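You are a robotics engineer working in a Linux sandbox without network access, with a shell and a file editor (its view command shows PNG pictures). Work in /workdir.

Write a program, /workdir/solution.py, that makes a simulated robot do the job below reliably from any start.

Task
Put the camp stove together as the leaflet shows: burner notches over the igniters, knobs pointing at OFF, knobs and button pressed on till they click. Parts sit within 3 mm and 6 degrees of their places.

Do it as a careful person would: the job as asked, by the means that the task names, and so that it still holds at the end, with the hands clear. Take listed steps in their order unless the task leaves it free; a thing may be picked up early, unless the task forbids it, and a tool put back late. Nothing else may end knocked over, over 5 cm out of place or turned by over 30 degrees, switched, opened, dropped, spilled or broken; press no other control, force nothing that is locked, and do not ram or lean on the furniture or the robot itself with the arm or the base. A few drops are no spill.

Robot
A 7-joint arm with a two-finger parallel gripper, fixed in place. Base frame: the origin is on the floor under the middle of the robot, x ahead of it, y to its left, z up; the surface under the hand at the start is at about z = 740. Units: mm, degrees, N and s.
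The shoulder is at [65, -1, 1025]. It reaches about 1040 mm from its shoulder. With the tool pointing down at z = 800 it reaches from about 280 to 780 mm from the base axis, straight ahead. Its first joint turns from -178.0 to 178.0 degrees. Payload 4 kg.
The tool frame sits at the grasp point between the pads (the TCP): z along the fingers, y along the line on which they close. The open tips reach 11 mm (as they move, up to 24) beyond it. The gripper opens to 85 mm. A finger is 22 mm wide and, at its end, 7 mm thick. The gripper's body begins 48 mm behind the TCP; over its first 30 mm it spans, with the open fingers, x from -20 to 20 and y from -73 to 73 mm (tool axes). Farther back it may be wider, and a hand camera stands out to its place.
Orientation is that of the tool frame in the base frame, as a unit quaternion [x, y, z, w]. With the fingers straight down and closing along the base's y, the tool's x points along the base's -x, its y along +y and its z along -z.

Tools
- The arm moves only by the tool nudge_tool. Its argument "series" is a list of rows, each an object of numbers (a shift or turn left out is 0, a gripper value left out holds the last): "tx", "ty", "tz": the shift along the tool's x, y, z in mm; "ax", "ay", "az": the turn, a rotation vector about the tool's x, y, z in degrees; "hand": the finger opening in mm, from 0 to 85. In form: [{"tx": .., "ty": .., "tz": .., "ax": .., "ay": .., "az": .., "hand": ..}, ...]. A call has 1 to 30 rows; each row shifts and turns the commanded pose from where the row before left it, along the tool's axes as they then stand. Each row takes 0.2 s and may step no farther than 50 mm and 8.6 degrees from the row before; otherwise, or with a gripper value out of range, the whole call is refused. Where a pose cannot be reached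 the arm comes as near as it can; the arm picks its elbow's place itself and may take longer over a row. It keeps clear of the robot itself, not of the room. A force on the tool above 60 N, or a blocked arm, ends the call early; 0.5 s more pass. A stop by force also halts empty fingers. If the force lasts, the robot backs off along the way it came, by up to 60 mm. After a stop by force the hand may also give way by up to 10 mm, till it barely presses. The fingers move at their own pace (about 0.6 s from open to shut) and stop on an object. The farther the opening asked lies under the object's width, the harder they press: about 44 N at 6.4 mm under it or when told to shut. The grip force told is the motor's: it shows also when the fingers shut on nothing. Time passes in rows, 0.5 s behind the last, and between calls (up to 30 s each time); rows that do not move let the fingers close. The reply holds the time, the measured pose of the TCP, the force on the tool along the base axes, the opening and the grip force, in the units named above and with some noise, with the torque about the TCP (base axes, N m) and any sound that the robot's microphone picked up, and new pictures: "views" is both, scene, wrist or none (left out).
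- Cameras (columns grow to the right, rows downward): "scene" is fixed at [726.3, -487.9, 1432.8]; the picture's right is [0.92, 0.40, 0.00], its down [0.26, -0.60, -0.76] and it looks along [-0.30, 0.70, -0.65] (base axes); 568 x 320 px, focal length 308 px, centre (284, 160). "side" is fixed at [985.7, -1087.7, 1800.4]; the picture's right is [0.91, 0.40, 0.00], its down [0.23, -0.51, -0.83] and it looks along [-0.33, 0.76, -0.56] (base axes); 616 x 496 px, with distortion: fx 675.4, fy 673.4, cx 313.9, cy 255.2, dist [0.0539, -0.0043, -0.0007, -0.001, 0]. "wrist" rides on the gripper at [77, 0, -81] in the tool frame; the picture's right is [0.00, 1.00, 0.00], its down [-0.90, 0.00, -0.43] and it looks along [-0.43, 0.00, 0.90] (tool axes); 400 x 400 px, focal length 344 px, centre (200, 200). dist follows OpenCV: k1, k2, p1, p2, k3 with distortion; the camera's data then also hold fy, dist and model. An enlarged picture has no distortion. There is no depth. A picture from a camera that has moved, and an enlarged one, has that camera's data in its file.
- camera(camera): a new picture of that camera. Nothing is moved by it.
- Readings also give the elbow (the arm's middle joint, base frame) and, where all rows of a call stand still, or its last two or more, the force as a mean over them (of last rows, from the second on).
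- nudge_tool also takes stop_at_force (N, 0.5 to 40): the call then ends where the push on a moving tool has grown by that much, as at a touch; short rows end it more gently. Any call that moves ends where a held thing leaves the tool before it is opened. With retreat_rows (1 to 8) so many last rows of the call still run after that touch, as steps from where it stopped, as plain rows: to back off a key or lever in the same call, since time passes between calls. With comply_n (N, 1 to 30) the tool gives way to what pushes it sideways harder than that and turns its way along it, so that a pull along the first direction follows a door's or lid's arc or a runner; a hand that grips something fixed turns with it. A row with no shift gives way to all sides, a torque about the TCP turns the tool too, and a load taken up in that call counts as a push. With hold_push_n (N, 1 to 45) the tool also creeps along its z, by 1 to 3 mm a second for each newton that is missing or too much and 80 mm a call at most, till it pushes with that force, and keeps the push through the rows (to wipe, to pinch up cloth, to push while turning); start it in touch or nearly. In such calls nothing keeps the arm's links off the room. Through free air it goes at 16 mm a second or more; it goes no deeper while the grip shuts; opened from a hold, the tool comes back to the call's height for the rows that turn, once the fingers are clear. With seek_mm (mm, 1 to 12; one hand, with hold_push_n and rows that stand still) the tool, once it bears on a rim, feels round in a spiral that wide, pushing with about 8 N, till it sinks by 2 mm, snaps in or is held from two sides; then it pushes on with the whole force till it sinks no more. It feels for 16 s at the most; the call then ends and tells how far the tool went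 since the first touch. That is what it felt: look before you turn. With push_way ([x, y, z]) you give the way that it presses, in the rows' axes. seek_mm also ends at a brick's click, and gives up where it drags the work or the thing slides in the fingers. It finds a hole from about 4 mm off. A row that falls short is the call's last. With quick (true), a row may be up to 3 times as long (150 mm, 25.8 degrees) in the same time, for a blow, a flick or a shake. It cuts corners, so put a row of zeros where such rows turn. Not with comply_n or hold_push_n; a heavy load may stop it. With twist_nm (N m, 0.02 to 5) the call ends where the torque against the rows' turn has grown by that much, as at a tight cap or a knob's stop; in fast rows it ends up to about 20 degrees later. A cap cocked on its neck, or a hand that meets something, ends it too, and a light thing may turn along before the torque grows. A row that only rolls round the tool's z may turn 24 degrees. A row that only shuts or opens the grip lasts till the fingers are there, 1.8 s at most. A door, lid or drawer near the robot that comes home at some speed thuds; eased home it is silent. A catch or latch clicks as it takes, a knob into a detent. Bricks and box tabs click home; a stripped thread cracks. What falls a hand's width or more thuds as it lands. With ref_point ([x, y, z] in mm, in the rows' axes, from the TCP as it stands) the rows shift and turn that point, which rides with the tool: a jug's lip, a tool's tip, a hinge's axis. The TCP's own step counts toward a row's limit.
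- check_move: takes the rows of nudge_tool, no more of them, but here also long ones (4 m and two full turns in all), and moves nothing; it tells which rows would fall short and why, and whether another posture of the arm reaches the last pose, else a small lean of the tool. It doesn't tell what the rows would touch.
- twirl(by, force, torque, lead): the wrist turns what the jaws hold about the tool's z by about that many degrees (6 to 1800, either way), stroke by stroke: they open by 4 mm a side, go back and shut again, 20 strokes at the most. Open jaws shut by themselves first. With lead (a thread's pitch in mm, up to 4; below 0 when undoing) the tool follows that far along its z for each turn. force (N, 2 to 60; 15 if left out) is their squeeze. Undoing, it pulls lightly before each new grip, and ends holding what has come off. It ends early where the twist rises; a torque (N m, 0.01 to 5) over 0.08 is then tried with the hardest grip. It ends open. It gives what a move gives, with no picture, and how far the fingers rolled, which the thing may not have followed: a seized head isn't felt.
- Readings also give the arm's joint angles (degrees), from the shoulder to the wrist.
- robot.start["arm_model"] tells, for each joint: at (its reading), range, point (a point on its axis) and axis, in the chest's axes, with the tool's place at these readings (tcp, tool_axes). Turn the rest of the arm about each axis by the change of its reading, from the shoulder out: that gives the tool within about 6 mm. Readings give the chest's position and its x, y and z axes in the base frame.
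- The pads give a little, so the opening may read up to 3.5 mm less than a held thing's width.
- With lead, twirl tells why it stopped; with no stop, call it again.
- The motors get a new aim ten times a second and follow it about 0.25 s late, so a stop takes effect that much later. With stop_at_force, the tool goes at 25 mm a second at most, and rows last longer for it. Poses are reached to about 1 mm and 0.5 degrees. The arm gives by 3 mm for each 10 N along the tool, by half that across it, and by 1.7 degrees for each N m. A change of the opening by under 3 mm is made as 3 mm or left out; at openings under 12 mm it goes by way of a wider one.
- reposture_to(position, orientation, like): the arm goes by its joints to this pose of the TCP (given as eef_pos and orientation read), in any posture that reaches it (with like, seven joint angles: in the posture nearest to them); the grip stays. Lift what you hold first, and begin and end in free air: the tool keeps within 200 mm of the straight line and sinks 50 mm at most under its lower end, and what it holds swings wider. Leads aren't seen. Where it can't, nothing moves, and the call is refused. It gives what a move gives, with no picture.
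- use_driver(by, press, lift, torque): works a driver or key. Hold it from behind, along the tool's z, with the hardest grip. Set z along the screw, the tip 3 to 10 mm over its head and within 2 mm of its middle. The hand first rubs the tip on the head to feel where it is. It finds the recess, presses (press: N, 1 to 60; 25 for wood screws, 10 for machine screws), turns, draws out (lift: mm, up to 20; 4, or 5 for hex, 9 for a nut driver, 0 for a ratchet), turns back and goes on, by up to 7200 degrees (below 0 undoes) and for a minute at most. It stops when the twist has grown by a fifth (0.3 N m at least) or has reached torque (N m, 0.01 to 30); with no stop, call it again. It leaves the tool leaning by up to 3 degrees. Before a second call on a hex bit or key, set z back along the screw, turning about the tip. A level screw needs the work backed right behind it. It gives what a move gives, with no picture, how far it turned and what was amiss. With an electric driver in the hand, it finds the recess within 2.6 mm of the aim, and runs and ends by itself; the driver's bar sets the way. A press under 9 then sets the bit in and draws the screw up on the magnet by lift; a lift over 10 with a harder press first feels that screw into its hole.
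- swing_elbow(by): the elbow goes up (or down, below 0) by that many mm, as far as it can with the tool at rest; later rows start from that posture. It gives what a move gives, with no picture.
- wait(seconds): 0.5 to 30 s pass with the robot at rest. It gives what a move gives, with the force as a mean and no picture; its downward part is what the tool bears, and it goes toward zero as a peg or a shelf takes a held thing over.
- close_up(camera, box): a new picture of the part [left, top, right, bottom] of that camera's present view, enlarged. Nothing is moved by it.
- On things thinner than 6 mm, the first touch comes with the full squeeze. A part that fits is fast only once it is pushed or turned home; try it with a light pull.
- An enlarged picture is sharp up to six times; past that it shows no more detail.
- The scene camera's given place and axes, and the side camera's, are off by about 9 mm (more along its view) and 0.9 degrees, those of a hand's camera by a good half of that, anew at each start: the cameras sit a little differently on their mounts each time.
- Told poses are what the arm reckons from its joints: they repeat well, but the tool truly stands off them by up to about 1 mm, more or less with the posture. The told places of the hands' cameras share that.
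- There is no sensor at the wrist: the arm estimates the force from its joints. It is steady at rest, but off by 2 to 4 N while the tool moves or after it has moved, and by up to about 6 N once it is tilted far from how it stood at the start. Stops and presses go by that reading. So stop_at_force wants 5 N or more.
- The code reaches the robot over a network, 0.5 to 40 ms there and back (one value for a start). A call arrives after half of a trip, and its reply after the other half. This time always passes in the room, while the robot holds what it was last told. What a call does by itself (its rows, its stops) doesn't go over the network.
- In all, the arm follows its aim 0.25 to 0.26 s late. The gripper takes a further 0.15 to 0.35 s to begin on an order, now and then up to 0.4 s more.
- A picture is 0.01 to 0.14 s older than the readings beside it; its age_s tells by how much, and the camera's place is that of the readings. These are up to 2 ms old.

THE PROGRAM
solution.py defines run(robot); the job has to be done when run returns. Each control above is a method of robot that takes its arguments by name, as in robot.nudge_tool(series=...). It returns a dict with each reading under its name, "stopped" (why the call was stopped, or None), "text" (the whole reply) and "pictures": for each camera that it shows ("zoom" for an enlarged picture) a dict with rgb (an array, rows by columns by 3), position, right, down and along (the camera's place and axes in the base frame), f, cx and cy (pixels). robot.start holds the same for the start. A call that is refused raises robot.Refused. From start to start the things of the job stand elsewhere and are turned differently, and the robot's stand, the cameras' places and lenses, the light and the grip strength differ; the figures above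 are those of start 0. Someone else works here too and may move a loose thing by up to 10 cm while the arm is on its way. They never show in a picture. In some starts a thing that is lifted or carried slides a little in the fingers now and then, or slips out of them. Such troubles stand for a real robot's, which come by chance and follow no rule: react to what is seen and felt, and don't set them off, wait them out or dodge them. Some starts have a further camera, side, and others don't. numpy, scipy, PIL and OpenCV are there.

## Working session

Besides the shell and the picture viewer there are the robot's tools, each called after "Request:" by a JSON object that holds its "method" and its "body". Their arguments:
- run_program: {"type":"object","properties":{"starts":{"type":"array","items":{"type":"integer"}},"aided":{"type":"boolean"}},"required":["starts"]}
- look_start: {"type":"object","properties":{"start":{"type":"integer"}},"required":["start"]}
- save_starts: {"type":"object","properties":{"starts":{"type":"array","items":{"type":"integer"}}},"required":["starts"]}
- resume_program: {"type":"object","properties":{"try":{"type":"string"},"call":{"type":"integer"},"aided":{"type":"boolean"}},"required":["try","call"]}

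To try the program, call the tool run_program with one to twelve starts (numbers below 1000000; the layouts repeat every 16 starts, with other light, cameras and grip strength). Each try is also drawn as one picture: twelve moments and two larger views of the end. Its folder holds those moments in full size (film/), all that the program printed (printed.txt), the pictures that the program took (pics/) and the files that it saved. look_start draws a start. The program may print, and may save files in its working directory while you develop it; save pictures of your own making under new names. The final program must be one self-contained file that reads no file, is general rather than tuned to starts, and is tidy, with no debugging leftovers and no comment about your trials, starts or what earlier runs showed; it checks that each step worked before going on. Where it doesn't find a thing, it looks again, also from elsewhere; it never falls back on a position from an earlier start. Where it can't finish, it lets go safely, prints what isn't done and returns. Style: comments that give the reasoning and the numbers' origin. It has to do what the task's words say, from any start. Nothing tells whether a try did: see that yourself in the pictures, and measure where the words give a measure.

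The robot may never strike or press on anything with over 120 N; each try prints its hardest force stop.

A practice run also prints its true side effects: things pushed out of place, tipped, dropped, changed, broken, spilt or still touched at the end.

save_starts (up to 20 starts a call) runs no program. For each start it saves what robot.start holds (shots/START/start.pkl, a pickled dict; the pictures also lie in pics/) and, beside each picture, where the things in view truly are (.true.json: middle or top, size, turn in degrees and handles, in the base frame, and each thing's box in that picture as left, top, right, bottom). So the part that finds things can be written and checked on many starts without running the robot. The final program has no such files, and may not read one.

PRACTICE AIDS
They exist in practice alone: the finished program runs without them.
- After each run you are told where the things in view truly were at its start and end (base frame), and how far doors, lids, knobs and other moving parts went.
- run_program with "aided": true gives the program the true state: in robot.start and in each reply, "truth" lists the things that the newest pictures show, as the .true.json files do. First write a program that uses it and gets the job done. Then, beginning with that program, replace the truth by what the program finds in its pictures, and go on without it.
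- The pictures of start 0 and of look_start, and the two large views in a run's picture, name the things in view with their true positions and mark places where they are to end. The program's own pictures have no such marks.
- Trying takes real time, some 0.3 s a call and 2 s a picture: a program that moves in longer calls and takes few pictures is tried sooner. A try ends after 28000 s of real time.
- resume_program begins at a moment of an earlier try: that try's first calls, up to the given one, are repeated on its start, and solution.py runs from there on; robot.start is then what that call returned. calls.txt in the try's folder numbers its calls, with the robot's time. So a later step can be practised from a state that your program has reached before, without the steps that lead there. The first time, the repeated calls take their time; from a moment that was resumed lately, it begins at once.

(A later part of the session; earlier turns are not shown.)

```bash
cd /workdir && cat src/3_arm.py src/4_scene.py
```

```text
# --------------------------------------------------------------------------------- arm

def signed_angle(start, end, axis):
    return np.degrees(np.arctan2(np.cross(start, end) @ axis, start @ end))


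class Arm:
    """Moves to poses, takes pictures and keeps the last readings."""

    def __init__(self, robot):
        self.robot, self.reading = robot, robot.start
        self.mount = np.eye(4)
        self.clicked = False
        model = robot.start['arm_model']
        joints = np.array(model['point']) + robot.start['chest position']
        self.shoulder = np.array([*joints[0, :2], joints[1, 2]])
        self.upper, self.fore = norm(joints[3] - joints[1]), norm(joints[5] - joints[3])
        self.hand = norm(np.subtract(model['tcp'], model['point'][5]))

    @property
    def pose(self):
        turn = Rotation.from_quat(self.reading['orientation']).as_rotvec()
        return frame(self.reading['eef_pos'], np.degrees(turn))

    @property
    def opening(self):
        return self.reading['gripper_width']

    def posture(self, pose):
        """The seven joint angles that reach a pose with the elbow straight up, or None."""
        wrist = pose[:3, 3] - self.hand * pose[:3, 2] - self.shoulder
        span, out = norm(wrist), np.hypot(*wrist[:2])
        bend = (span ** 2 - self.upper ** 2 - self.fore ** 2) / (2 * self.upper * self.fore)
        if abs(bend) > 1 or out < 199:
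            return None
        elbow = np.arccos(bend)
        pitch = np.arctan2(out, wrist[2]) - np.arcsin(self.fore * np.sin(elbow) / span)
        radial = np.array([*wrist[:2] / out, 0])
        forearm = np.sin(pitch + elbow) * radial + np.cos(pitch + elbow) * UP
        hinge = np.cross(forearm, pose[:3, 2])
        return np.array([azimuth(wrist), np.degrees(pitch), 0, np.degrees(elbow),
                         signed_angle(np.cross(UP, radial), hinge, -forearm),
                         np.degrees(np.arctan2(norm(hinge), forearm @ pose[:3, 2])),
                         signed_angle(hinge, -pose[:3, 1], -pose[:3, 2])])

    def strain(self, pose):
        """A cost that grows towards the joints' ends, a straight elbow or a straight wrist."""
        joints = self.posture(pose)
        if joints is None:
            return np.inf
        base, _, _, elbow, roll, wrist, spin = np.abs(joints)
        if not (20 < elbow < 142 and 16 < wrist < 112 and spin < 166 and base < 165 and roll < 100):
            return np.inf
        return sum(max(0.0, excess) ** 2 for excess in (
            (48 - elbow) / 16, (elbow - 130) / 10, (35 - wrist) / 15, (spin - 135) / 25))

    def within_reach(self, pose):
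        """A pose, moved in or out on its level until the elbow is bent by 18 to 144 degrees."""
        wrist = pose[:3, 3] - self.hand * pose[:3, 2] - self.shoulder
        spans = (self.upper ** 2 + self.fore ** 2
                 + 2 * self.upper * self.fore * np.cos(np.radians([144, 18])))
        out = np.hypot(*wrist[:2])
        allowed = np.clip(out, *np.sqrt(np.maximum(spans - wrist[2] ** 2, 200 ** 2)))
        return shifted(pose, wrist * [1, 1, 0] * (allowed / out - 1))

    def path(self, start, end, step, spin=None):
        """Poses from start to end, a row apart, that never wind the wrist past its stop.

        The tool's yaw is counted from the direction in which the arm points, on the
        branch that the last joint is on (spin is its reading at the start).
        """
        ends = []
        for pose, last in ((start, spin), (end, None)):
            if last is None:
                joints = self.posture(pose)
                last = 0.0 if joints is None else joints[6]
            outward = azimuth(pose[:3, 3] - self.shoulder)
            yaw = outward + last + wrap(yaw_of(pose) - outward - last)
            lean = turn_of(inv(pointing_down((0, 0, 0), yaw)) @ pose)
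            ends.append(np.concatenate([pose[:3, 3], [yaw], lean]))
        way = ends[1] - ends[0]
        least = int(max(norm(way[:3]) / step, (abs(way[3]) + norm(way[4:])) / 8)) + 1
        for count in range(least, 4 * least + 4):
            between = (ends[0] + way * k / count for k in range(1, count))
            poses = [self.within_reach(pointing_down(at[:3], at[3]) @ frame(turn=at[4:]))
                     for at in between] + [end]
            if norm(np.diff([pose[:3, 3] for pose in [start] + poses], axis=0), axis=1).max() < 49:
                return poses
        raise Trouble('there was no way to a pose')

    def nudge(self, rows, **options):
        """Run rows and tell why they were stopped. A catch snaps as it takes and pops open."""
        self.reading = self.robot.nudge_tool(series=rows, **options)
        for sound in re.findall('click|snap|pop', str(self.reading.get('heard'))):
            self.clicked = sound != 'pop'
        return self.reading['stopped']

    def rows(self, poses):
        rows = []
        for before, after in zip([self.pose] + poses, poses):
            step = inv(before) @ after
            values = np.concatenate([step[:3, 3], turn_of(step)])
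            rows.append(dict(zip(('tx', 'ty', 'tz', 'ax', 'ay', 'az'), values.tolist())))
        return rows

    def route(self, pose, step):
        return self.rows(self.path(self.pose, pose, step, self.reading['joint angles'][6]))

    def move(self, pose, step=45.0, opening=None):
        """Go to a pose through free air; a last still row lets the arm come to rest.

        Rows start from the commanded pose, which is up to half a degree off the measured
        one and lies deeper after a push, so a move can end short and is then finished.
        """
        for _ in range(3):
            rows = self.route(pose, step) + [{}]
            if opening is not None:
                rows[0]['hand'] = float(opening)
            for first in range(0, len(rows), 30):
                if self.nudge(rows[first:first + 30]):
                    raise Trouble('a move was stopped: ' + self.reading['stopped'])
            if norm(self.pose[:3, 3] - pose[:3, 3]) < 4:
                return
        raise Trouble('the arm fell short of a pose')

    def lift(self, by, step=45.0):
        self.move(self.within_reach(shifted(self.pose, UP * by)), step)

    def feel(self, pose, step):
        """Go to a pose and tell if a touch stopped it. The force reads 4 N off in motion."""
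        return bool(self.nudge(self.route(pose, step)[:30], stop_at_force=8))

    def push(self, force, **options):
        """Bear straight down with a force."""
        self.nudge([{}] * 6, hold_push_n=force, push_way=(-self.pose[2, :3]).tolist(), **options)

    def grip(self, opening):
        self.nudge([{'hand': float(opening)}, {}, {}])

    def raise_elbow(self, pose):
        """Go to a pose by the joints, which undoes a sagging elbow or a flipped wrist."""
        quaternion, joints = Rotation.from_matrix(pose[:3, :3]).as_quat(), self.posture(pose)
        if joints is None:
            raise Trouble('a pose was out of reach')
        try:
            self.reading = self.robot.reposture_to(
                position=pose[:3, 3].tolist(), orientation=quaternion.tolist(),
                like=joints.tolist())
        except self.robot.Refused:
            self.move(pose)

    def picture(self, camera='wrist'):
        data = self.robot.camera(camera=camera)['pictures'][camera]
        return Picture(data, self.mount, self.opening) if camera == 'wrist' else Picture(data)

    def close_up(self, points, margin):
        """An enlarged picture of the hand camera round some points, margin mm wider."""
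        view = self.robot.start['pictures']['wrist']
        size = view['rgb'].shape[0]
        seen = carry(inv(self.pose @ CAMERA @ self.mount), points)
        pixels = np.clip(seen[:, :2] / seen[:, 2:] * view['f'] + [view['cx'], view['cy']], 0, size)
        half = np.ptp(pixels, axis=0).max() / 2 + margin * view['f'] / seen[:, 2].mean()
        half = np.clip(half, size / 12, size / 2)  # six times is the sharpest it gets
        middle = np.clip((pixels.min(0) + pixels.max(0)) / 2, half, size - half)
        box = np.concatenate([middle - half, middle + half]).clip(0, size).tolist()
        reply = self.robot.close_up(camera='wrist', box=box)
        return Picture(reply['pictures']['zoom'], self.mount, self.opening)


# ------------------------------------------------------------------ what lies where

SAFE_HEIGHT = 150.0  # of the fingertips over the table: 40 mm above seated pan supports
# Places round the stove's sides and front whose views from 400 mm up overlap by half.
LOOKOUTS = [(-370, 40), (-400, -180), (-130, -200), (130, -200), (410, -180), (390, 40)]


def on_table(pose):
    """The upright pose on the table that lies under a pose."""
    return level((*pose[:2, 3], TABLE_Z), yaw_of(pose))


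class Part:
    """A part: where it was last seen, or its pose in the hand, or its pose on the stove."""

    def __init__(self, bench, kind, pose, merit):
        self.bench, self.kind, self.seen, self.merit = bench, kind, pose, merit
        self.in_hand = self.on_stove = None
        self.clicked = False

    @property
    def pose(self):
        if self.in_hand is not None:
            return self.bench.arm.pose @ self.in_hand
        return self.seen if self.on_stove is None else self.bench.stove @ self.on_stove

    @pose.setter
    def pose(self, pose):
        self.seen = pose

    @property
    def points(self):
        return carry(self.pose, self.kind.shape.points)

    @property
    def middle(self):
        return carry(self.pose, UP * self.kind.height / 2)

    @property
    def standing(self):
        """Whether it stands upright on the table."""
        return abs(self.pose[2, 3] - TABLE_Z) < 0.5 and tilt_of(self.pose) < 0.5

    def overlaps(self, other):
        apart = norm(self.pose[:2, 3] - other.pose[:2, 3])
        return apart < 0.8 * (self.kind.radius + other.kind.radius)


class Bench:
    """The stove, the parts round it, and the ways of looking at them."""

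    def __init__(self, arm):
        self.arm = arm
        self.stove = None
        self.front = None
        self.calibrated = False
        self.parts = []
        self.footprints = []  # points round the parts that have stood on the table

    def bodies(self, *without):
        """The (shape, pose) of the stove and all parts but the given ones."""
        return [(STOVE, self.stove)] + [(part.kind.shape, part.pose) for part in self.parts
                                        if part not in without]

    def forget(self, *parts):
        self.parts = [part for part in self.parts if part not in parts]

    def trespass(self, points):
        """How far some points stick out of the space that the job takes up.

        Leaflets stand 55 mm or more behind the stove, and a wall may run beside the table,
        so only the space over the stove and the parts is known to be free.
        """
        if self.front is None:
            return 0.0
        into = inv(self.front)
        low, high = np.array([-520.0, -np.inf]), np.array([520.0, STOVE_HALF[1] + 35])
        for part in self.parts:
            middle = carry(into, part.pose[:3, 3])[:2]
            low = np.minimum(low, middle - max(part.kind.radius, 50))
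            high = np.maximum(high, middle + max(part.kind.radius, 50))
        points = carry(into, points)[:, :2]
        return max(0.0, (low - points).max(), (points - high).max())

    def cost(self, pose, rise=0.0):
        """How awkward a tool pose is for the room and for the arm, there and rise mm higher."""
        strain = self.arm.strain(pose)
        if not np.isfinite(strain):
            return strain
        if rise:
            strain = (strain + self.arm.strain(shifted(pose, UP * rise))) / 2
        return strain + (self.trespass(carry(pose, hand_shape(40).points)) / 15) ** 2

    def room(self, points, *without):
        """The least distance of some points from the stove and all parts but the given ones."""
        return min(shape.distance(carry(inv(at), points)) for shape, at in self.bodies(*without))

    def bears(self, part, pose):
        """Whether a part can rest in a pose: not sunk in, not afloat, not in its twin's place.

        Loose parts may hold it up, but its fall may as well have pushed them aside.
        """
        if any(shape is part.kind.shape and norm(at[:3, 3] - pose[:3, 3]) < 10
               for shape, at in self.bodies(part)):
            return False
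        points = carry(pose, part.kind.shape.points)
        gap = min(self.room(points, part, *self.loose()), points[:, 2].min() - TABLE_Z)
        return gap > -4 and min(gap, self.room(points, part)) < 6

    def crowding(self, pose, opening, part=None, least=1.5):
        """A cost for the hand's nearness to things other than the part that it takes."""
        points = carry(pose, hand_shape(round(opening)).points)
        room = self.room(points, part)
        if room < least or points[:, 2].min() < TABLE_Z + 1:
            return np.inf
        # The forearm, 45 mm in radius, may leave the wrist in any direction.
        if self.room(carry(pose, [-self.arm.hand * UP]), part) < 90:
            return np.inf
        return (max(0.0, 12 - room) / 5) ** 2

    def free_spots(self, part):
        """(room, place) of the emptiest spots between the places where parts have stood."""
        outline = cv2.convexHull(np.float32(self.footprints))
        radius, spots = part.kind.radius, []
        for place in carry(self.front, grid(steps(520, 30), range(-330, 61, 30), [0])):
            inside = cv2.pointPolygonTest(outline, place[:2].tolist(), True)
            if inside > max(radius, 35):
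                room = self.room([place + 5 * UP, place + 20 * UP], part) - radius
                spots.append((min(room, inside), place))
        return sorted((spot for spot in spots if spot[0] > 8), key=lambda spot: -spot[0])

    def carrying_height(self, part):
        """The level on which a part's underside clears everything else by 20 mm."""
        tops = [other.points[:, 2].max() for other in self.parts if other is not part]
        return max(tops + [TABLE_Z + STEM_TOP]) + 20

    def held(self):
        return next((part for part in self.parts if part.in_hand is not None), None)

    def travel(self, pose, opening=None):
        """Go to a pose by a way on which the hand and its load clear everything."""
        arm, held = self.arm, self.held()
        floor = TABLE_Z + SAFE_HEIGHT + tip_depth(0) + (held.kind.radius if held else 0)

        def lifted(low):
            return arm.within_reach(shifted(low, UP * max(0.0, floor - low[2, 3])))

        if arm.pose[2, 3] < floor - 5:
            arm.move(lifted(arm.pose))
        arm.move(lifted(pose), opening=None if held else opening)
        joints = arm.reading['joint angles']
        if (abs(joints[2]) > 40 or joints[5] < 0) and not held:
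            arm.raise_elbow(lifted(pose))
        if pose[2, 3] < floor:
            arm.move(pose, 30)

    def viewpoint(self, target, distance, spin=None, slant=0.0):
        """A tool pose whose camera has target in its middle, about slant off the vertical.

        spin is the wished yaw of the tool from the arm's direction; else the present one.
        """
        outward = azimuth(target - self.arm.shoulder)
        pull = 1 / 60 if spin is None else 1 / 20
        spin = self.arm.reading['joint angles'][6] if spin is None else spin
        options = []
        for turn, tilt, share in grid(range(-160, 161, 20), (-10, 0, 12, 25, 35, 45), (1, 0.85)):
            pose = pointing_down((0, 0, 0), outward + turn, tilt)
            camera = pose @ CAMERA
            pose[:3, 3] = target - share * distance * camera[:3, 2] - camera[:3, 3]
            askew = (CAMERA_TILT - tilt - slant) / 12
            cost = self.cost(pose) + askew ** 2 + abs(turn - spin) * pull + 10 * (1 - share)
            options.append((cost, pose))
        cost, pose = min(options, key=lambda option: option[0])
        if not np.isfinite(cost):
            raise Trouble('a place is too far away to be looked at')
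        return pose

    def look(self, target, distance, spin=None, slant=0.0):
        """Go to a viewpoint, with the fingers wide open and so out of the picture's middle."""
        self.travel(self.viewpoint(np.array(target, float), distance, spin, slant), 85)

    # ---- the stove

    def fit_stove(self, guesses, picture, span, turn):
        """The stove's pose in a picture, up to span mm and turn degrees from a guess."""
        def bodies(stove):
            return [(part.kind.shape, part.pose if part.on_stove is None else stove @ part.on_stove)
                    for part in self.parts]

        _, pose = search(STOVE, guesses, picture, bodies(self.stove), span, turn)
        if not self.calibrated:  # the stove then seems too high or too low, and tilted
            return refine(STOVE, pose, [picture], [], (20, 20, 20, 2, 2, 3),
                          (6, 4, 2.5, 1.5, 1, 0.6, 0.6))
        fit, expected = Fit(pose), on_table(pose)
        for window in (2.0, 1.2, 0.6, 0.4, 0.4):
            fit = refine(STOVE, fit.pose, [picture], bodies(fit.pose), (9, 9, 1, 0.1, 0.1, 3),
                         [window], expected)
        return fit

    def stove_below(self, place, spin=0):
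        """Look down on a place; the stove's pose and the picture if it stands there."""
        self.look((*place[:2], TABLE_Z + STOVE_TOP), 430, spin)
        picture = self.arm.picture()
        for _, pose in green_plates(picture, picture.ground(TABLE_Z), 420, TABLE_Z, 5):
            for depth in (0,) if self.calibrated else (0, -14, 14, -28, 28):
                guesses = [pose @ level((0, 0, depth), yaw) for yaw in (0, 180)]
                fit = self.fit_stove(guesses, picture, 24, 4)
                if fit.quality > 0.5:
                    return fit.pose, picture
        return None

    def find_stove(self):
        """Look down on the green plate that the cameras show on the table ahead.

        A wall may stand beside the table, so until a plate shows, the hand only turns on
        the spot to look from elsewhere.
        """
        arm = self.arm
        place = arm.pose[:3, 3]
        for spin in (90, 0, -90):
            self.travel(pointing_down(place, azimuth(place - arm.shoulder) + spin), 85)
            plates = [plate for camera in arm.robot.start['pictures']
                      for plate in green_plates(arm.picture(camera), (0, 0), 1000, TABLE_Z, 10)
                      if plate[1][0, 3] > STOVE_HALF[0] and norm(plate[1][:2, 3]) < 900]
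            if plates:
                _, pose = max(plates, key=lambda plate: plate[0])
                found = self.stove_below(pose[:3, 3], spin - 90 if spin > -90 else 90)
                if found:
                    return found
        raise Trouble('the stove was not found')

    def stand_stove(self, pose):
        """Note the stove's pose, and the same turned so that its -y faces the robot."""
        away = pose[:3, 1] @ (pose[:3, 3] - self.arm.shoulder) > 0
        self.stove, self.front = pose, pose @ level(yaw=0 if away else 180)

    def track_stove(self):
        """Measure the stove from where the hand is; if it has moved, find it from above."""
        fit = self.fit_stove([self.stove], self.arm.picture(), 4, 0)
        if fit.quality > 0.45:
            self.stove = fit.pose
            return
        found = self.stove_below(self.stove[:3, 3])
        if found:
            self.stand_stove(found[0])
        raise Trouble('the stove was not where it had been seen')

    def fit_mount(self, views):
        """Find the mount with which all (picture, pose in its camera) show one level stove."""
        marks = grid((-100, 100), (-80, 80), [STOVE_TOP])

        def placed(values):
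            return frame(values[:3], values[3:6]), level((*values[6:8], TABLE_Z), values[8])

        def misses(values):
            mount, stove = placed(values)
            gaps = [carry(picture.told @ mount @ seen, marks) - carry(stove, marks)
                    for picture, seen in views]
            return np.append(gaps, values[:6] / MOUNT_DOUBT)

        first = views[0][0].told @ views[0][1]
        guess = [0] * 6 + [*first[:2, 3], yaw_of(first)]
        self.arm.mount, stove = placed(least_squares(misses, guess, loss='soft_l1').x)
        self.stand_stove(stove)

    def calibrate(self):
        """Fit the hand camera's mount to views of the stove from above and from all round."""
        pose, picture = self.find_stove()
        views = [(picture, inv(picture.camera) @ pose)]
        self.fit_mount(views)
        for x, spin, slant in ((60, -120, 25), (0, 0, 25), (-60, 120, 25)):
            self.look(carry(self.front, (x, -30, STOVE_TOP)), 290, spin, slant)
            picture = self.arm.picture()
            fit = self.fit_stove([self.stove], picture, 24, 2)
            if fit.quality < 0.5:
                raise Trouble('the stove was not where it had been seen')
            views.append((picture, inv(picture.camera) @ fit.pose))
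            self.fit_mount(views)
        pictures = [picture for picture, _ in views]
        pictures[0].mount = self.arm.mount
        fit = refine(STOVE, self.stove, pictures, [], (20, 20, 0.05, 0.03, 0.03, 3),
                     (3, 2, 1, 0.6, 0.6), mount_too=True)
        if fit.quality < 0.45:
            raise Trouble('the views of the stove did not agree')
        self.arm.mount, self.calibrated = pictures[0].mount, True
        self.stand_stove(fit.pose)

    # ---- the loose parts

    def loose(self, kind=None):
        return [part for part in self.parts
                if part.on_stove is None and part.in_hand is None and kind in (None, part.kind)]

    def lacks(self, kind):
        """Whether the leaflet has more parts of a kind than are known."""
        return (sum(part.kind is kind for part in self.parts)
                < sum(other is kind for other, _ in STEPS))

    def sightings(self, picture):
        """The parts that stand on the table in a picture, the clearest first."""
        bodies, seen = self.bodies(*self.loose()), []
        for score, kind, place in spot_rings(picture, bodies):
            if not has_look(picture, kind, place) or STOVE.distance(
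                    carry(inv(self.stove), place[None] + UP)) < 0.8 * kind.radius:
                continue
            guesses = [level(place, yaw) for yaw in kind.yaws]
            agreement, pose = rank_poses(kind.shape, guesses, grid(steps(2, 1), steps(2, 1), [0]),
                                         picture, bodies, 1.0)[0]
            fit = refine(kind.shape, pose, [picture], bodies, STANDING, (1.5, 1.0, 0.6))
            seen.append(Part(self, kind, fit.pose, (score + agreement + fit.quality) / 3))
        clearest = []
        for part in sorted(seen, key=lambda part: -part.merit):
            if part.merit > 0.5 and not any(part.overlaps(other) for other in clearest):
                clearest.append(part)
        return clearest

    def note(self, picture):
        """Bring the loose parts up to date with a picture."""
        for part in self.loose():
            shape, bodies = part.kind.shape, self.bodies(part)
            if (picture.unhidden(part.points, bodies).mean() > 0.9 and
                    refine(shape, part.pose, [picture], bodies, STANDING, (2, 1, 0.6)).quality < 0.4):
                self.forget(part)
        for seen in self.sightings(picture):
            rivals = [part for part in self.loose() if part.overlaps(seen)]
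            if all(seen.merit > part.merit or (seen.merit > 0.6 and part.kind is seen.kind)
                   for part in rivals):
                self.forget(*rivals)
                self.parts.append(seen)
                if seen.merit > 0.65:
                    self.footprints += seen.points[::5, :2].tolist()

    def survey(self, enough, shift=0.0):
        """Look round the stove, shift mm farther out than usual, until enough() holds."""
        for x, y in LOOKOUTS:
            if enough():
                return
            self.look(carry(self.front, (x + np.sign(x) * shift, y - shift / 2, 0)), 400, spin=0)
            self.note(self.arm.picture())
```

```bash
cd /workdir && cat src/5_plan.py
```

```text
# ------------------------------------------------------------------ choosing a grasp

TILTS = (0, 8, 16, 23, 30, 36, -8, -16, -23, -30)
# Tilted farther, the camera would meet the table, or the forearm the stove.
LEAST_TILT, MOST_TILT = -45, 60
APPROACH = 40.0  # how high over its final pose the hand stops for a last look


def cheapest(options, *costs):
    """Of some (cost, thing), the cheapest thing after more costs are added; None if none will do.

    The costs are slow to work out, so each is added only while a thing can still win.
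    """
    queue = [(cost, 0, index) for index, (cost, _) in enumerate(options) if np.isfinite(cost)]
    heapq.heapify(queue)
    while queue:
        total, added, index = heapq.heappop(queue)
        if added == len(costs):
            return options[index][1]
        total += costs[added](options[index][1])
        if np.isfinite(total):
            heapq.heappush(queue, (total, added + 1, index))
    return None


def at_end(which, cost):
    """A cost of one of two poses, worked out once for each pose however often it comes up."""
    known = {}

    def remembered(ends):
        key = (np.round(ends[which], 2) + 0.0).tobytes()
        if key not in known:
            known[key] = cost(ends[which])
        return known[key]

    return remembered


def grip_pose(kind, x, y, yaw, tilt):
    """The tool's pose in a part's frame, with the pads' lowest corner on the band's floor.

    The tool tilts about the line on which it closes, so the pads stay upright. The more
    it tilts, the nearer that corner comes to the grip, where the pads would else be short.
    """
    pose, side = pointing_down((0, 0, 0), yaw, tilt), -PAD_HALF if tilt > 0 else PAD_HALF
    corner = carry(pose, (side, 0, tip_depth(kind.width)))
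    beside = side * (1 - abs(tilt) / 60) * level(yaw=yaw)[:3, 0]
    return shifted(pose, (x, y, kind.band[0]) + beside - corner)


def wide_opening(kind):
    """7 mm to spare on either side; the inner finger then still clears a bowl's cone."""
    return kind.width + 14


def hand_tilt(pose):
    """The tilt of pointing_down that a tool pose has."""
    return np.degrees(np.arctan2(pose[2, 0], -pose[2, 2]))


def askew(take):
    """A cost of taking a part that leans: the fingers should close about on the level."""
    slope, tilt = abs(take[2, 1]), hand_tilt(take)
    return 10 * slope if slope < 0.5 and LEAST_TILT < tilt < MOST_TILT else np.inf


def bycatch(bench, take, part):
    """An endless cost if the closing fingers would meet anything besides the part."""
    return 0.0 if np.isfinite(bench.crowding(take, part.kind.width, part, least=0.5)) else np.inf


def choose_grasp(bench, part, goals):
    """The easiest grip with which a part is taken and set down at a goal, or None.

    Parts at the table's far end are only reached with a tilted hand, and the last joint
    cannot turn all round, so taking and setting down have to be planned together.
    """
    kind, arm, options = part.kind, bench.arm, []
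    lift = UP * (bench.carrying_height(part) - part.pose[2, 3])
    for (x, y, yaw, extra), tilt in itertools.product(kind.grips, TILTS):
        grip = grip_pose(kind, x, y, yaw, tilt)
        cost = (tilt / 16) ** 2 + extra + askew(part.pose @ grip)
        options += [(cost + abs(wrap(yaw_of(goal) - yaw_of(part.pose))) / 300,
                     (part.pose @ grip, goal @ grip)) for goal in goals]

    def way_cost(ends):
        way = arm.path(shifted(ends[0], lift), shifted(ends[1], UP * APPROACH), 45)
        return min(8.0, max(bench.cost(pose) for pose in way[::2])) / 4

    ends = cheapest(options,
                    at_end(0, lambda take: bench.cost(take, lift[2])),
                    at_end(1, lambda put: bench.cost(put, APPROACH)),
                    at_end(0, lambda take: bench.crowding(take, wide_opening(kind), part)),
                    at_end(0, lambda take: bycatch(bench, take, part)),
                    at_end(1, lambda put: bench.crowding(put, kind.width + 8, part)), way_cost)
    return None if ends is None else inv(part.pose) @ ends[0]


def choose_goal(bench, part, goals):
    """The goal that the hand reaches most easily with a part as it now holds it, or None."""
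    puts = [goal @ inv(part.in_hand) for goal in goals]
    # The limits are looser than when the grasp was chosen, since the part shifts a little
    # in the fingers. If these touch down just before the part, the hand stops at the touch.
    put = cheapest([(norm(turn_of(inv(bench.arm.pose) @ put)) / 100, put) for put in puts],
                   lambda put: 2 * bench.cost(put, APPROACH / 2),
                   lambda put: bench.crowding(put, part.kind.width + 8, part, least=-2))
    return None if put is None else put @ part.in_hand


def choose_pinch(bench, part):
    """A grip for a part that lies anyhow, which lets the hand turn it far towards upright.

    The hand turns it about the line on which the fingers close, by little more than a
    right angle, so a part that lies upside down needs two turns.
    """
    kind, options = part.kind, []
    for (x, y, yaw, extra), lean in itertools.product(kind.grips, range(-180, 180, 6)):
        take = part.pose @ pointing_down((x, y, np.mean(kind.band)), yaw, lean)
        tilt = hand_tilt(take)
        spot = frame((0.15 * tilt, 0, 5 - tip_depth(kind.width)))  # near the pads' lowest corner
        left = max(0, -30 - lean, lean - 50)
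        options += [(left / 4 + (tilt / 30) ** 2 + askew(take) + extra / 4 + rise / 2,
                     shifted(take @ spot, UP * rise)) for rise in (0, 2, 4)]
    take = cheapest(options, lambda take: bench.cost(take, 150),
                    lambda take: bench.crowding(take, wide_opening(kind)),
                    lambda take: bycatch(bench, take, part))
    return None if take is None else inv(part.pose) @ take


def choose_rest(bench, part):
    """The tool pose that stands a held part on a free spot, as nearly upright as it can be.

    A disc that is let go at up to 65 degrees falls on to its underside by itself.
    """
    kind, options = part.kind, []
    lean, spots = hand_tilt(inv(part.in_hand)), bench.free_spots(part)
    for tilt in range(LEAST_TILT, 81, 5):
        pose = pointing_down((0, 0, 0), 0, tilt)
        points = carry(pose @ part.in_hand, kind.shape.points)
        # Where the hand reaches lower than the part, the part has to fall the last bit.
        bottom = points[:, 2].min()
        fall = max(0.0, bottom + 3 - carry(pose, hand_shape(round(kind.width)).points)[:, 2].min())
        pose = shifted(pose, (*-points[:, :2].mean(0), fall - bottom))
        if fall < 25:
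            cost = ((lean - tilt) / 15) ** 2 + (max(0, abs(tilt) - 45) / 15) ** 2 + fall / 8
            options += [(cost + max(0, 60 - room) / 15, level(place, yaw) @ pose)
                        for room, place in spots[:40] for yaw in ALL_ROUND]
    return cheapest(options, lambda put: bench.cost(put, 150),
                    lambda put: bench.crowding(put, kind.width + 8, part))
```

```bash
cd /workdir && cat src/6_job.py
```

```text
# ----------------------------------------------------------------------------- the job

TRIES = 12  # for each part; standing a toppled one up can take three of them
CLEAR_Z = TABLE_Z + 250  # where the hand ends, well above the 110 mm of the finished stove


def misfit(kind, off):
    """What is wrong with a part that stands at off from its place, or None.

    The task allows 3 mm and 6 degrees. A part that hangs on something is 6 mm or more too
    high at one side, while a single picture tells heights to about 2 mm.
    """
    aside, turned = norm(off[:2, 3]), abs(wrap(yaw_of(off), kind.period)) if kind.period else 0
    high = off[2, 3] + kind.radius * np.sin(np.radians(tilt_of(off)))
    if aside > 2.6 or turned > 4.5 or high > 4.5:
        return 'it sat %.1f mm aside, %.1f mm high and %.1f degrees turned' % (aside, high, turned)
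    return None


class Job:
    """Fetches the parts one by one and puts them on the stove."""

    def __init__(self, robot):
        self.arm = Arm(robot)
        self.bench = Bench(self.arm)
        self.placed = {}  # the part that was put on in each step
        self.done = set()  # the steps whose part has been seen to sit rightly

    def persist(self, name, tries, action):
        """Try an action until it works out."""
        for tried in range(1, tries + 1):
            try:
                return action()
            except (Trouble, self.arm.robot.Refused) as trouble:
                print('%s, try %d: %s' % (name, tried, trouble))
        raise Trouble('%s, after %d tries' % (name, tries))

    def prepare(self):
        """Bring the elbow up, find the stove, calibrate on it and note where the parts lie."""
        arm, bench = self.arm, self.bench
        outward = azimuth(arm.pose[:3, 3] - arm.shoulder)
        arm.raise_elbow(pointing_down(arm.pose[:3, 3], outward + 90))
        self.persist('finding the stove', 3, bench.calibrate)
        bench.survey(lambda: False)

    # ---- finding a part

    def locate(self, kind, seat):
        """A loose part of a kind, freshly seen.

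        One that is lost or has fallen comes first, since it may lie in its twin's way.
        """
        arm, bench = self.arm, self.bench
        home = carry(bench.stove, (*seat, STOVE_TOP))
        for _ in range(4):
            for shift in (0, 70):
                bench.survey(lambda: not bench.lacks(kind), shift)
            fallen = [part for part in bench.loose(kind) if not part.standing]
            if fallen or bench.lacks(kind):
                bench.forget(*fallen)
                part = self.recover(kind, fallen[0].middle if fallen else home)
                if not part.standing:
                    return part
            place = min((part.middle for part in bench.loose(kind)),
                        key=lambda middle: norm(middle - home))
            bench.look(place, 320)
            bench.note(arm.picture())
            near = [part for part in bench.loose(kind) if norm(part.middle - place) < 15]
            if near and self.inspect(near[0], kind.period / 2):
                return near[0]
            bench.forget(*near)
        raise Trouble('it was not found')

    def recover(self, kind, last):
        """Find a part that may lie anyhow on table or stove, from its last place outwards."""
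        arm, bench = self.arm, self.bench
        lookouts = carry(bench.front, [(x, y, 0) for x, y in LOOKOUTS + [LARGE, SMALL]])
        for lookout in [last] + sorted(lookouts, key=lambda place: norm(place - last)):
            bench.look((*lookout[:2], TABLE_Z), 400)
            places = strays(arm.picture(), kind, TABLE_Z + STOVE_TOP / 2, bench.bodies())
            # Near its seat, its outline can be taken for that of what lies under it.
            places += [last] * (lookout is last)
            fits = [fit_anyhow(kind, arm.close_up(place[None], kind.size + 16), place)[0]
                    for place in places
                    if bench.trespass([place]) < 40 and norm((place - arm.shoulder)[:2]) > 200]
            for fit in sorted(fits, key=lambda fit: -fit.quality):
                part = Part(bench, kind, fit.pose, 1.0)
                if fit.quality > 0.35 and self.triangulate(part):
                    bench.parts.append(part)
                    return part
        raise Trouble('it was not found on the table or the stove')

    def inspect(self, part, turn):
        """Measure a loose part in an enlarged picture; False if it is not there.

        Its height and tilt are known better than one picture tells them and are kept. They
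        are set free only to judge the match, which a slight error of scale would spoil.
        """
        shape, bodies = part.kind.shape, self.bench.bodies(part)
        picture = self.arm.close_up(part.points, 9)
        best, axes = Fit(part.pose), inv(part.pose) @ level(part.middle)
        for span in (4, 16):
            _, pose = search(shape, [part.pose], picture, bodies, span, turn)
            fit = refine(shape, pose, [picture], bodies, STANDING, axes=axes)
            fit.quality = refine(shape, fit.pose, [picture], bodies, FREE, (0.6, 0.35)).quality
            best = max(best, fit, key=lambda fit: fit.quality)
            if best.quality > 0.7:
                break
        # A toppled part is seen at a graze, where fewer of its edges show clearly.
        there = best.quality > (0.5 if part.standing else 0.3)
        if there:
            part.pose = best.pose
        return there

    def triangulate(self, part):
        """Measure a part in whatever lie from two sides; False if it is not there.

        From straight above, neither a slight tilt nor which side is up would show well.
        """
        arm, bench, kind = self.arm, self.bench, part.kind
        bodies, pictures = bench.bodies(part), []
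        for spin in (-70, 70):
            bench.look(part.middle, 230 + kind.radius, spin, slant=25)
            pictures.append(arm.close_up(part.middle[None], kind.size + 16))
        fits = [fit_in_views(kind.shape, fit.pose, first, second, bodies)
                for first, second in itertools.permutations(pictures)
                for fit in [Fit(part.pose)] + fit_anyhow(kind, first, part.middle)[:4]]
        fits = [fit for fit in fits if fit.quality > 0.55 and bench.bears(part, fit.pose)]
        if fits:
            part.pose = max(fits, key=lambda fit: fit.quality).pose
            if tilt_of(part.pose) < 6 and part.pose[2, 3] < TABLE_Z + 4:
                part.pose = on_table(part.pose)
        return bool(fits)

    # ---- taking it

    def take(self, part, grip):
        """Close the fingers on a part, with the tool at a pose in the part's frame."""
        arm, bench, kind = self.arm, self.bench, part.kind
        if grip is None:
            raise Trouble('the hand could not get at it')
        planned = part.pose @ grip
        back = UP - planned[2, 1] * planned[:3, 1]  # upwards, between the planes of the pads
        bench.travel(shifted(planned, back * APPROACH), wide_opening(kind))
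        # Someone may have moved it while the hand was on its way.
        there = self.inspect(part, min(6.0, kind.period))
        target = part.pose @ grip
        if not there or norm(target[:3, 3] - planned[:3, 3]) > 6:
            raise Trouble('it was no longer where it had been seen')
        arm.move(shifted(target, back * (kind.height + 8)), 15)
        if arm.feel(target, 4):
            raise Trouble('the fingers met something on their way down')
        arm.grip(0)
        part.in_hand = inv(arm.pose) @ part.pose
        self.check_hold(part)

    def holds(self, part):
        """The pads give, so the opening may read up to 3.5 mm under the width."""
        width, squeeze = part.kind.width, self.arm.reading['gripper_force']
        return max(0.8, width - 4) < self.arm.opening < width + 4 and squeeze > 10

    def check_hold(self, part):
        if not self.holds(part):
            raise Trouble('the fingers stood at %.1f mm, not at its width' % self.arm.opening)

    # ---- carrying it

    @staticmethod
    def pads(part):
        """The pose of the spot that the pads pinch, in a held part's frame."""
        return inv(part.in_hand) @ frame((0, 0, tip_depth(part.kind.width) - 5))

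    def measure_held(self, part):
        """Find out how a part sits between the pads, where it can slide, swing and sag."""
        arm, kind, shape, pads = self.arm, part.kind, part.kind.shape, self.pads(part)
        self.check_hold(part)
        picture = arm.close_up(part.points, 10)
        expected = picture.tool @ part.in_hand
        best = Fit(expected)
        # A part that is held by a thin wall sags sideways; a disc rolls between the pads.
        sags, rolls = 18 * (kind.width < 4), 24 * (kind.period == 360)
        for slide, sag, swing, roll in ((2, 0, 4, rolls), (3, sags, 6, 0), (10, 0, 30, 0),
                                        (8, sags, 14, rolls)):
            guesses = [expected @ pads @ frame(turn=(x, y, 0)) @ inv(pads) @ level(yaw=z)
                       for x, y, z in grid(steps(sag, 2), steps(swing, 2), steps(roll, 3))]
            step = max(0.6, slide / 12)
            shifts = grid(steps(slide, step), [0], steps(slide, step)) @ picture.tool[:3, :3].T
            ranked = rank_poses(shape, guesses, shifts, picture, [], step)
            fits = [refine(shape, pose, [picture], [], (3, 0.8, 1.5, 2, 3, 3), windows, axes=pads)
                    for pose in [expected] + [pose for _, pose in ranked[:3]]
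                    for windows in ((2, 1.2, 0.6, 0.35, 0.35), (0.8, 0.5, 0.35, 0.35))]
            best = max([best] + fits, key=lambda fit: round(fit.quality, 2))
            if best.quality > 0.68:
                break
        if best.quality < 0.45:
            raise Trouble('it could not be made out in the fingers')
        part.in_hand = inv(picture.tool) @ best.pose

    def aim(self, part, goal, rise=0.0):
        """The tool pose that holds a part rise mm over a goal."""
        return shifted(goal @ inv(part.in_hand), UP * rise)

    def carry_over(self, part, goals, aside=(0,)):
        """Lift a part and carry it over everything to the easiest goal, which is returned."""
        arm, bench = self.arm, self.bench
        height = bench.carrying_height(part)
        rise = height - part.points[:, 2].min()
        if rise > 2:
            arm.lift(rise, 20)
        self.check_hold(part)
        goal = choose_goal(bench, part, goals)
        if goal is None:
            raise Trouble('the hand could not set it down as it held it')
        over = self.aim(part, goal, height - goal[2, 3])
        back = -level(yaw=yaw_of(over))[:3, 0]
        arm.move(min((arm.within_reach(shifted(over, back * far)) for far in aside),
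                     key=lambda pose: min(bench.cost(pose), 99) // 3), 35)
        return goal

    def release(self, part):
        arm = self.arm
        part.pose, part.in_hand = part.pose, None
        arm.grip(part.kind.width + 8)
        arm.lift(APPROACH, 12)

    def empty_hand(self):
        """Stand what the hand holds on the table. A lost part stays noted where it fell from."""
        arm, bench, part = self.arm, self.bench, self.bench.held()
        if part is None:
            return
        arm.nudge([{}, {}])
        if self.holds(part):
            put = choose_rest(bench, part)
            if put is None:
                raise Trouble('there was no free spot to set it down on')
            bench.travel(shifted(put, UP * 25))
            arm.feel(shifted(put, UP * -8), 3)
        self.release(part)

    # ---- putting it on

    def seats(self, kind, seat):
        """All poses in which a kind of part sits rightly on its seat."""
        return [self.bench.stove @ level((*seat, kind.seat_z), yaw)
                for yaw in range(0, 360, kind.period or 15)]

    def put_on(self, part, seat):
        """Bring a held part to its seat, feel it home and let go of it."""
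        arm, bench, kind = self.arm, self.bench, part.kind
        # It stops short of the seat at first, so that the camera sees the seat past it.
        self.carry_over(part, self.seats(kind, seat), aside=(40, 20, 0))
        self.measure_held(part)
        bench.track_stove()
        goal = self.carry_over(part, self.seats(kind, seat))
        arm.move(self.aim(part, goal, kind.lead + 8), 12)
        self.measure_held(part)
        arm.clicked = False
        arm.feel(self.aim(part, goal, kind.lead + 3), 4)
        arm.feel(self.aim(part, goal, -3), 2)
        if not self.is_down(part, goal):
            arm.push(10, seek_mm=4)
            if not self.is_down(part, goal):
                # What lies under it may have been disturbed and is to be looked at again.
                self.done -= set([step for step in STEPS if step in self.done
                                  and step[1] == seat][-1:])
                raise Trouble('it did not go down on to its seat')
        part.on_stove, part.clicked = inv(bench.stove) @ goal, arm.clicked
        self.release(part)

    def press(self, part):
        """Press a part on until it clicks, from above: between the pads it would slide.

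        A push that is some 7 mm off its middle tips it and keeps the catch from taking. So
        the fingertips bear evenly and low down: astride a knob's bar, shut on the button.
        """
        arm, bench, options = self.arm, self.bench, []
        opening, top = part.kind.press
        for turn, tilt in grid((90, 270), TILTS):
            pose = pointing_down((0, 0, 0), yaw_of(bench.stove) + turn, tilt)
            # Tilted fingertips bear on their rounded edge, about 6 mm off their middle.
            edge = carry(pose, (-6 * np.sign(tilt), 0, tip_depth(opening)))
            options.append(((tilt / 10) ** 2, shifted(pose, carry(part.pose, UP * top) - edge)))
        pose = cheapest(options, lambda pose: bench.cost(pose, APPROACH / 2),
                        lambda pose: bench.crowding(pose, opening, part))
        if pose is None:
            raise Trouble('the hand could not get at it to press it')
        bench.travel(shifted(pose, UP * 25), opening)
        arm.feel(shifted(pose, UP * 10), 5)
        arm.feel(pose, 3)
        # Push fits take 30 N at most; the push grows in steps so that it is no harder.
        for force in (14, 20, 26, 32, 38):
            if not arm.clicked:
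                arm.push(force)
        arm.lift(APPROACH, 12)
        part.clicked = arm.clicked
        if not part.clicked:
            part.pose, part.on_stove = part.pose, None
            raise Trouble('it did not click')

    def is_down(self, part, goal):
        """Whether a held part has come down, judged at the pads since it may hinge there."""
        self.measure_held(part)
        off, pads = inv(goal) @ part.pose, self.pads(part)[:3, 3]
        return norm(off[:2, 3]) < 3.5 and (carry(off, pads) - pads)[2] < 4.5

    def verify(self, part):
        """Look at a part that has been let go; if it is not in its place it counts as loose."""
        arm, bench, kind, goal = self.arm, self.bench, part.kind, part.on_stove
        bench.look(part.pose[:3, 3], 240 + kind.radius)
        bench.track_stove()
        home, bodies = part.pose, bench.bodies(part)
        picture = arm.close_up(carry(home, kind.shape.points), 10)
        _, pose = search(kind.shape, [home], picture, bodies, 5, min(10, kind.period))
        fit = refine(kind.shape, pose, [picture], bodies, (5, 5, 2, 1.5, 1.5, 5))
        if fit.quality > 0.5 and not misfit(kind, inv(home) @ fit.pose):
            return
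        # Before it is taken off again, two more views have to bear that out.
        part.pose, part.on_stove = fit.pose if fit.quality > 0.5 else home, None
        if not self.triangulate(part):
            raise Trouble('it was not seen in its place')
        if misfit(kind, inv(home) @ part.pose):
            raise Trouble(misfit(kind, inv(home) @ part.pose))
        part.on_stove = goal

    def install(self, step):
        """Get a step's part on to its seat, or just look at it if it is there already."""
        kind, seat = step
        self.done.discard(step)
        self.empty_hand()
        for earlier in STEPS[:STEPS.index(step)]:
            if earlier not in self.done:
                self.install(earlier)
        part = self.placed.get(step)
        if part is None or part.on_stove is None:
            part = self.locate(kind, seat)
            grip = choose_grasp(self.bench, part, self.seats(kind, seat))
            if grip is None:
                self.take(part, choose_pinch(self.bench, part))
                raise Trouble('it has to be stood on a free spot first')
            self.take(part, grip)
            self.put_on(part, seat)
            self.placed[step] = part
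        if kind.press and not part.clicked:
            self.press(part)
        self.verify(part)
        self.done.add(step)

    def assemble(self):
        self.prepare()
        # What lies on top is looked at twice, since later steps may have disturbed it.
        for step in STEPS + STEPS[4:]:
            self.persist(step[0].name, TRIES, lambda: self.install(step))

    def withdraw(self):
        """Stand whatever the hand still holds on the table, and lift the hand clear."""
        arm = self.arm
        self.persist('letting go', 3, self.empty_hand)
        arm.lift(max(0, CLEAR_Z - arm.pose[2, 3]))


def run(robot):
    job = Job(robot)
    for stage in (job.assemble, job.withdraw):
        try:
            stage()
        except (Trouble, robot.Refused) as trouble:
            print('Given up: %s.' % trouble)
    missing = [kind.name for kind, seat in STEPS if (kind, seat) not in job.done]
    print('Not put on: %s.' % ', '.join(missing) if missing else 'The stove is put together.')
```

```bash
cd /workdir && sed -n 365,456p src/1_shapes.py; echo ------; sed -n 1,105p src/2_vision.py
```

```text
        shape.points = np.vstack([shape.points, points[((points == low) | (points == high)).any(1)]])
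    return shape


@dataclasses.dataclass(eq=False)
class Kind:
    """What is known of one sort of part."""
    name: str
    shape: Shape
    radius: float
    height: float
    rings: list  # (radius, z) of the circles by which it is spotted from afar
    period: int  # the turn after which it looks the same again; 0 for a round part
    look: str  # 'dark', 'red' or 'metal'
    width: float  # the thickness that the fingers take
    band: tuple  # the heights between which they take it
    grips: list  # (x, y, yaw, cost): where they take it, and the direction of the tool's x
    seat_z: float  # the height of its underside when it is home
    lead: float  # how far above that it first meets the stove
    press: tuple = ()  # for a part that clicks on: the fingers' opening, and the z they bear on

    @property
    def size(self):
        """The radius of the ball that holds it."""
        return np.hypot(self.radius, self.height / 2)

    @property
    def yaws(self):
        """The turns in which it is tried against a picture."""
        return np.linspace(0, self.period, 36 if self.period else 1, endpoint=False)


ALL_ROUND = range(0, 360, 15)


def grips_at(radius, directions, turns, cost=0.0):
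    """Grips at a radius, with the tool's x turned from the outward direction."""
    return [(*level(yaw=direction)[:2, 0] * radius, direction + turn, cost)
            for direction in directions for turn in turns]


def bowl_kind(name, rim, hole):
    # Wider than the gripper, so it is held by its lip, right down to the flange. The
    # flange's underside, 16.5 mm up, comes to lie on the stove's top.
    return Kind(name, bowl_shape(rim, hole), rim, 26.7,
                rings=[(rim - 1.2, 27), (rim - 11.5, 20), (rim - 16.6, 3), (hole, 3)],
                period=0, look='metal', width=2.5, band=(19.3, 26.7),
                grips=grips_at(rim - 1.25, ALL_ROUND, (-90, 90)), seat_z=STOVE_TOP - 16.5, lead=28)


def head_kind(name, radius):
    # If it can be done, the notch stays 35 degrees off the pads and on the camera's side.
    turns = range(-55, 56, 10)
    grips = (grips_at(0, [-90], turns) + grips_at(0, [90], turns, cost=3)
             + grips_at(0, [0, 180], range(-25, 26, 10), cost=12))
    return Kind(name, head_shape(radius), radius, 20,
                rings=[(radius - 1, 14), (radius - 8, 20), (10.6, 20)],
                period=360, look='metal', width=2 * radius, band=(2.5, 14),
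                grips=grips, seat_z=STOVE_TOP, lead=11.3)


def cap_kind(name, radius):
    # Its recess goes over the head's boss, 6 mm high.
    return Kind(name, puck_shape(radius, 11, 1.5, radius - 7.15), radius, 11, rings=[(radius, 10)],
                period=0, look='dark', width=2 * radius, band=(1.8, 9.5),
                grips=grips_at(0, ALL_ROUND, [0]), seat_z=STOVE_TOP + 14, lead=6)


LARGE_BOWL = bowl_kind('large drip bowl', 67.3, 32.9)
SMALL_BOWL = bowl_kind('small drip bowl', 57.3, 25.9)
LARGE_HEAD = head_kind('large burner head', 29.0)
SMALL_HEAD = head_kind('small burner head', 22.0)
LARGE_CAP = cap_kind('large flame cap', 29.5)
SMALL_CAP = cap_kind('small flame cap', 22.5)
# Held by a prong's inner end, which is nearest to its centre of weight.
SUPPORT = Kind('pan support', support_shape(), 90, 41, rings=[(89.4, 20), (82.4, 20)],
               period=90, look='dark', width=5.5, band=(28.0, 40.2),
               grips=grips_at(48, DIAGONALS, (0, 180)), seat_z=STOVE_TOP, lead=7)
# Held by its disc, which leaves the hand's yaw free; the bar passes between the fingers.
KNOB = Kind('knob', knob_shape(), 18.8, 27.5, rings=[(18.6, 10)],
            period=360, look='dark', width=37.6, band=(2.5, 11.5),
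            grips=grips_at(0, ALL_ROUND, [0]), seat_z=STEM_FOOT, lead=10.5, press=(18, 12.7))
BUTTON = Kind('igniter button', button_shape(), 10, 18, rings=[(10, 14)],
              period=0, look='red', width=20.0, band=(4.0, 16),
              grips=grips_at(0, ALL_ROUND, [0]), seat_z=STEM_FOOT, lead=10.5, press=(0, 18))

# The leaflet's steps 2 to 7. Every part goes on unturned in the stove's frame, which puts
# the notches over the igniters, the legs into the sockets and the pointers at OFF.
STEPS = [(LARGE_BOWL, LARGE), (SMALL_BOWL, SMALL), (LARGE_HEAD, LARGE), (SMALL_HEAD, SMALL),
         (LARGE_CAP, LARGE), (SMALL_CAP, SMALL), (SUPPORT, LARGE), (SUPPORT, SMALL),
         (KNOB, LEFT_STEM), (KNOB, RIGHT_STEM), (BUTTON, MIDDLE_STEM)]
KINDS = list(dict.fromkeys(kind for kind, _ in STEPS))
------


# ------------------------------------------------------------------------------ vision

def sample(image, pixels):
    """The image's values at an array of (column, row) pairs with two leading axes."""
    pixels = np.clip(pixels, -1e4, 1e4).astype(np.float32)
    return cv2.remap(image, pixels[..., 0], pixels[..., 1], cv2.INTER_LINEAR)


def edge_field(image, valid=None):
    """Thinned edges as (cos, sin) of twice their normal's angle, and the grain's slope.

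    Doubling the angle makes the sense of the contrast irrelevant, and an edge counts
    about one as soon as it stands out of the grain, so that light hardly matters.
    """
    dx, dy = cv2.Sobel(image, -1, 1, 0) / 8, cv2.Sobel(image, -1, 0, 1) / 8
    xx, yy, xy = (dx * dx).sum(2), (dy * dy).sum(2), (dx * dy).sum(2)
    slope = np.sqrt(xx + yy)
    valid = np.ones(slope.shape, bool) if valid is None else valid
    grain = max(0.0015, float(np.median(slope[valid]))) if valid.any() else 1.0
    angle = 0.5 * np.arctan2(2 * xy, xx - yy)
    across = np.dstack([np.cos(angle), np.sin(angle)])
    pixels = np.dstack(np.meshgrid(np.arange(slope.shape[1]), np.arange(slope.shape[0])))
    ridge = valid & (slope >= sample(slope, pixels + across))
    ridge &= slope > sample(slope, pixels - across)
    weight = ridge / (xx + yy + (3 * grain) ** 2)
    return (np.dstack([xx - yy, 2 * xy]) * weight[..., None]).astype(np.float32), grain


def spread(field, sigma):
    """An edge field widened to sigma pixels, with a lone edge still counting one."""
    wide = cv2.GaussianBlur(field, (0, 0), sigma) * np.float32(np.sqrt(2 * np.pi) * sigma)
    return wide / np.maximum(1, norm(wide, axis=2, keepdims=True))


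class Picture:
    """One picture with its camera. mount corrects the told camera; opening is the hand's."""

    def __init__(self, data, mount=np.eye(4), opening=None):
        self.rgb = np.ascontiguousarray(data['rgb'])
        axes = np.column_stack([data['right'], data['down'], data['along']])
        self.told = frame(data['position'], np.degrees(Rotation.from_matrix(axes).as_rotvec()))
        self.mount = mount
        self.focal = data['f']
        self.middle = np.array([data['cx'], data['cy']]) - 0.5
        self.size = np.array(self.rgb.shape[1::-1])
        # The square root evens out the contrast of edges in the light and in the shade.
        self.image = cv2.GaussianBlur(np.sqrt(self.rgb.astype(np.float32) / 255), (0, 0), 0.8)
        self.field, self.grain = edge_field(self.image)
        self.tool = self.told @ inv(CAMERA)
        self.hand = [] if opening is None else [(hand_shape(round(opening)), self.tool)]

    @property
    def camera(self):
        return self.told @ self.mount

    def project(self, points, camera=None):
        """Pixels of points. The side camera's slight distortion is left out."""
        seen = carry(inv(self.camera if camera is None else camera), points)
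        return seen[..., :2] / np.maximum(seen[..., 2:], 1.0) * self.focal + self.middle

    def inside(self, pixels):
        return ((pixels > 3) & (pixels < self.size - 4)).all(-1)

    def scale(self, points):
        """Pixels per mm at the points."""
        return self.focal / np.median(carry(inv(self.camera), points)[..., 2])

    def ground(self, z):
        """Where the picture's middle lies on the level z."""
        eye, along = self.camera[:3, 3], self.camera[:3, 2]
        return eye + along * (z - eye[2]) / along[2]

    def unhidden(self, points, bodies):
        eye, clear = self.camera[:3, 3], self.inside(self.project(points))
        for shape, pose in list(bodies) + self.hand:
            into = inv(pose)
            clear[clear] = ~shape.hides(carry(into, eye), carry(into, points[clear]))
        return clear

    def edges(self, shape, pose, bodies):
        """The shape's edge points that show here: which they are, and their normals."""
        points, tangents = carry(pose, shape.points), shape.tangents @ pose[:3, :3].T
        which = shape.shown(carry(inv(pose), self.camera[:3, 3]))
        which = which[self.unhidden(points[which], [(shape, pose)] + list(bodies))]
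        way = self.project(points[which] + 0.1 * tangents[which]) - self.project(points[which])
        return which, way[:, ::-1] * [1, -1] / (norm(way, axis=1, keepdims=True) + 1e-12)

    def nearest_edges(self, pixels, normals, window):
        """How far along each normal, within window pixels, an edge lies; nan if none."""
        offsets = steps(window + 1.5, 0.5)
        lines = pixels[:, None] + offsets[:, None] * normals[:, None]
        beside = 1.2 * normals[:, None, ::-1] * [1, -1]
        left, middle, right = (sample(self.image, lines + k * beside) for k in (-1, 0, 1))
        profile = (left + middle + right) / 3
        slope = norm(profile[:, 2:] - profile[:, :-2], axis=2)
        before, here, after = slope[:, :-2], slope[:, 1:-1], slope[:, 2:]
        askew = norm(right - left, axis=2)[:, 2:-2] / 2.4
        offsets = offsets[2:-2]
        peak = (here >= before) & (here > after) & (here > 2 * self.grain) & (askew < 0.6 * here)
        merit = peak * np.minimum(here, 12 * self.grain) * np.exp(-(offsets / window) ** 2)
        best = np.arange(len(pixels)), merit.argmax(1)
        bend = np.minimum(before[best] - 2 * here[best] + after[best], -1e-9)
        found = offsets[best[1]] + 0.25 * (before[best] - after[best]) / bend
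```

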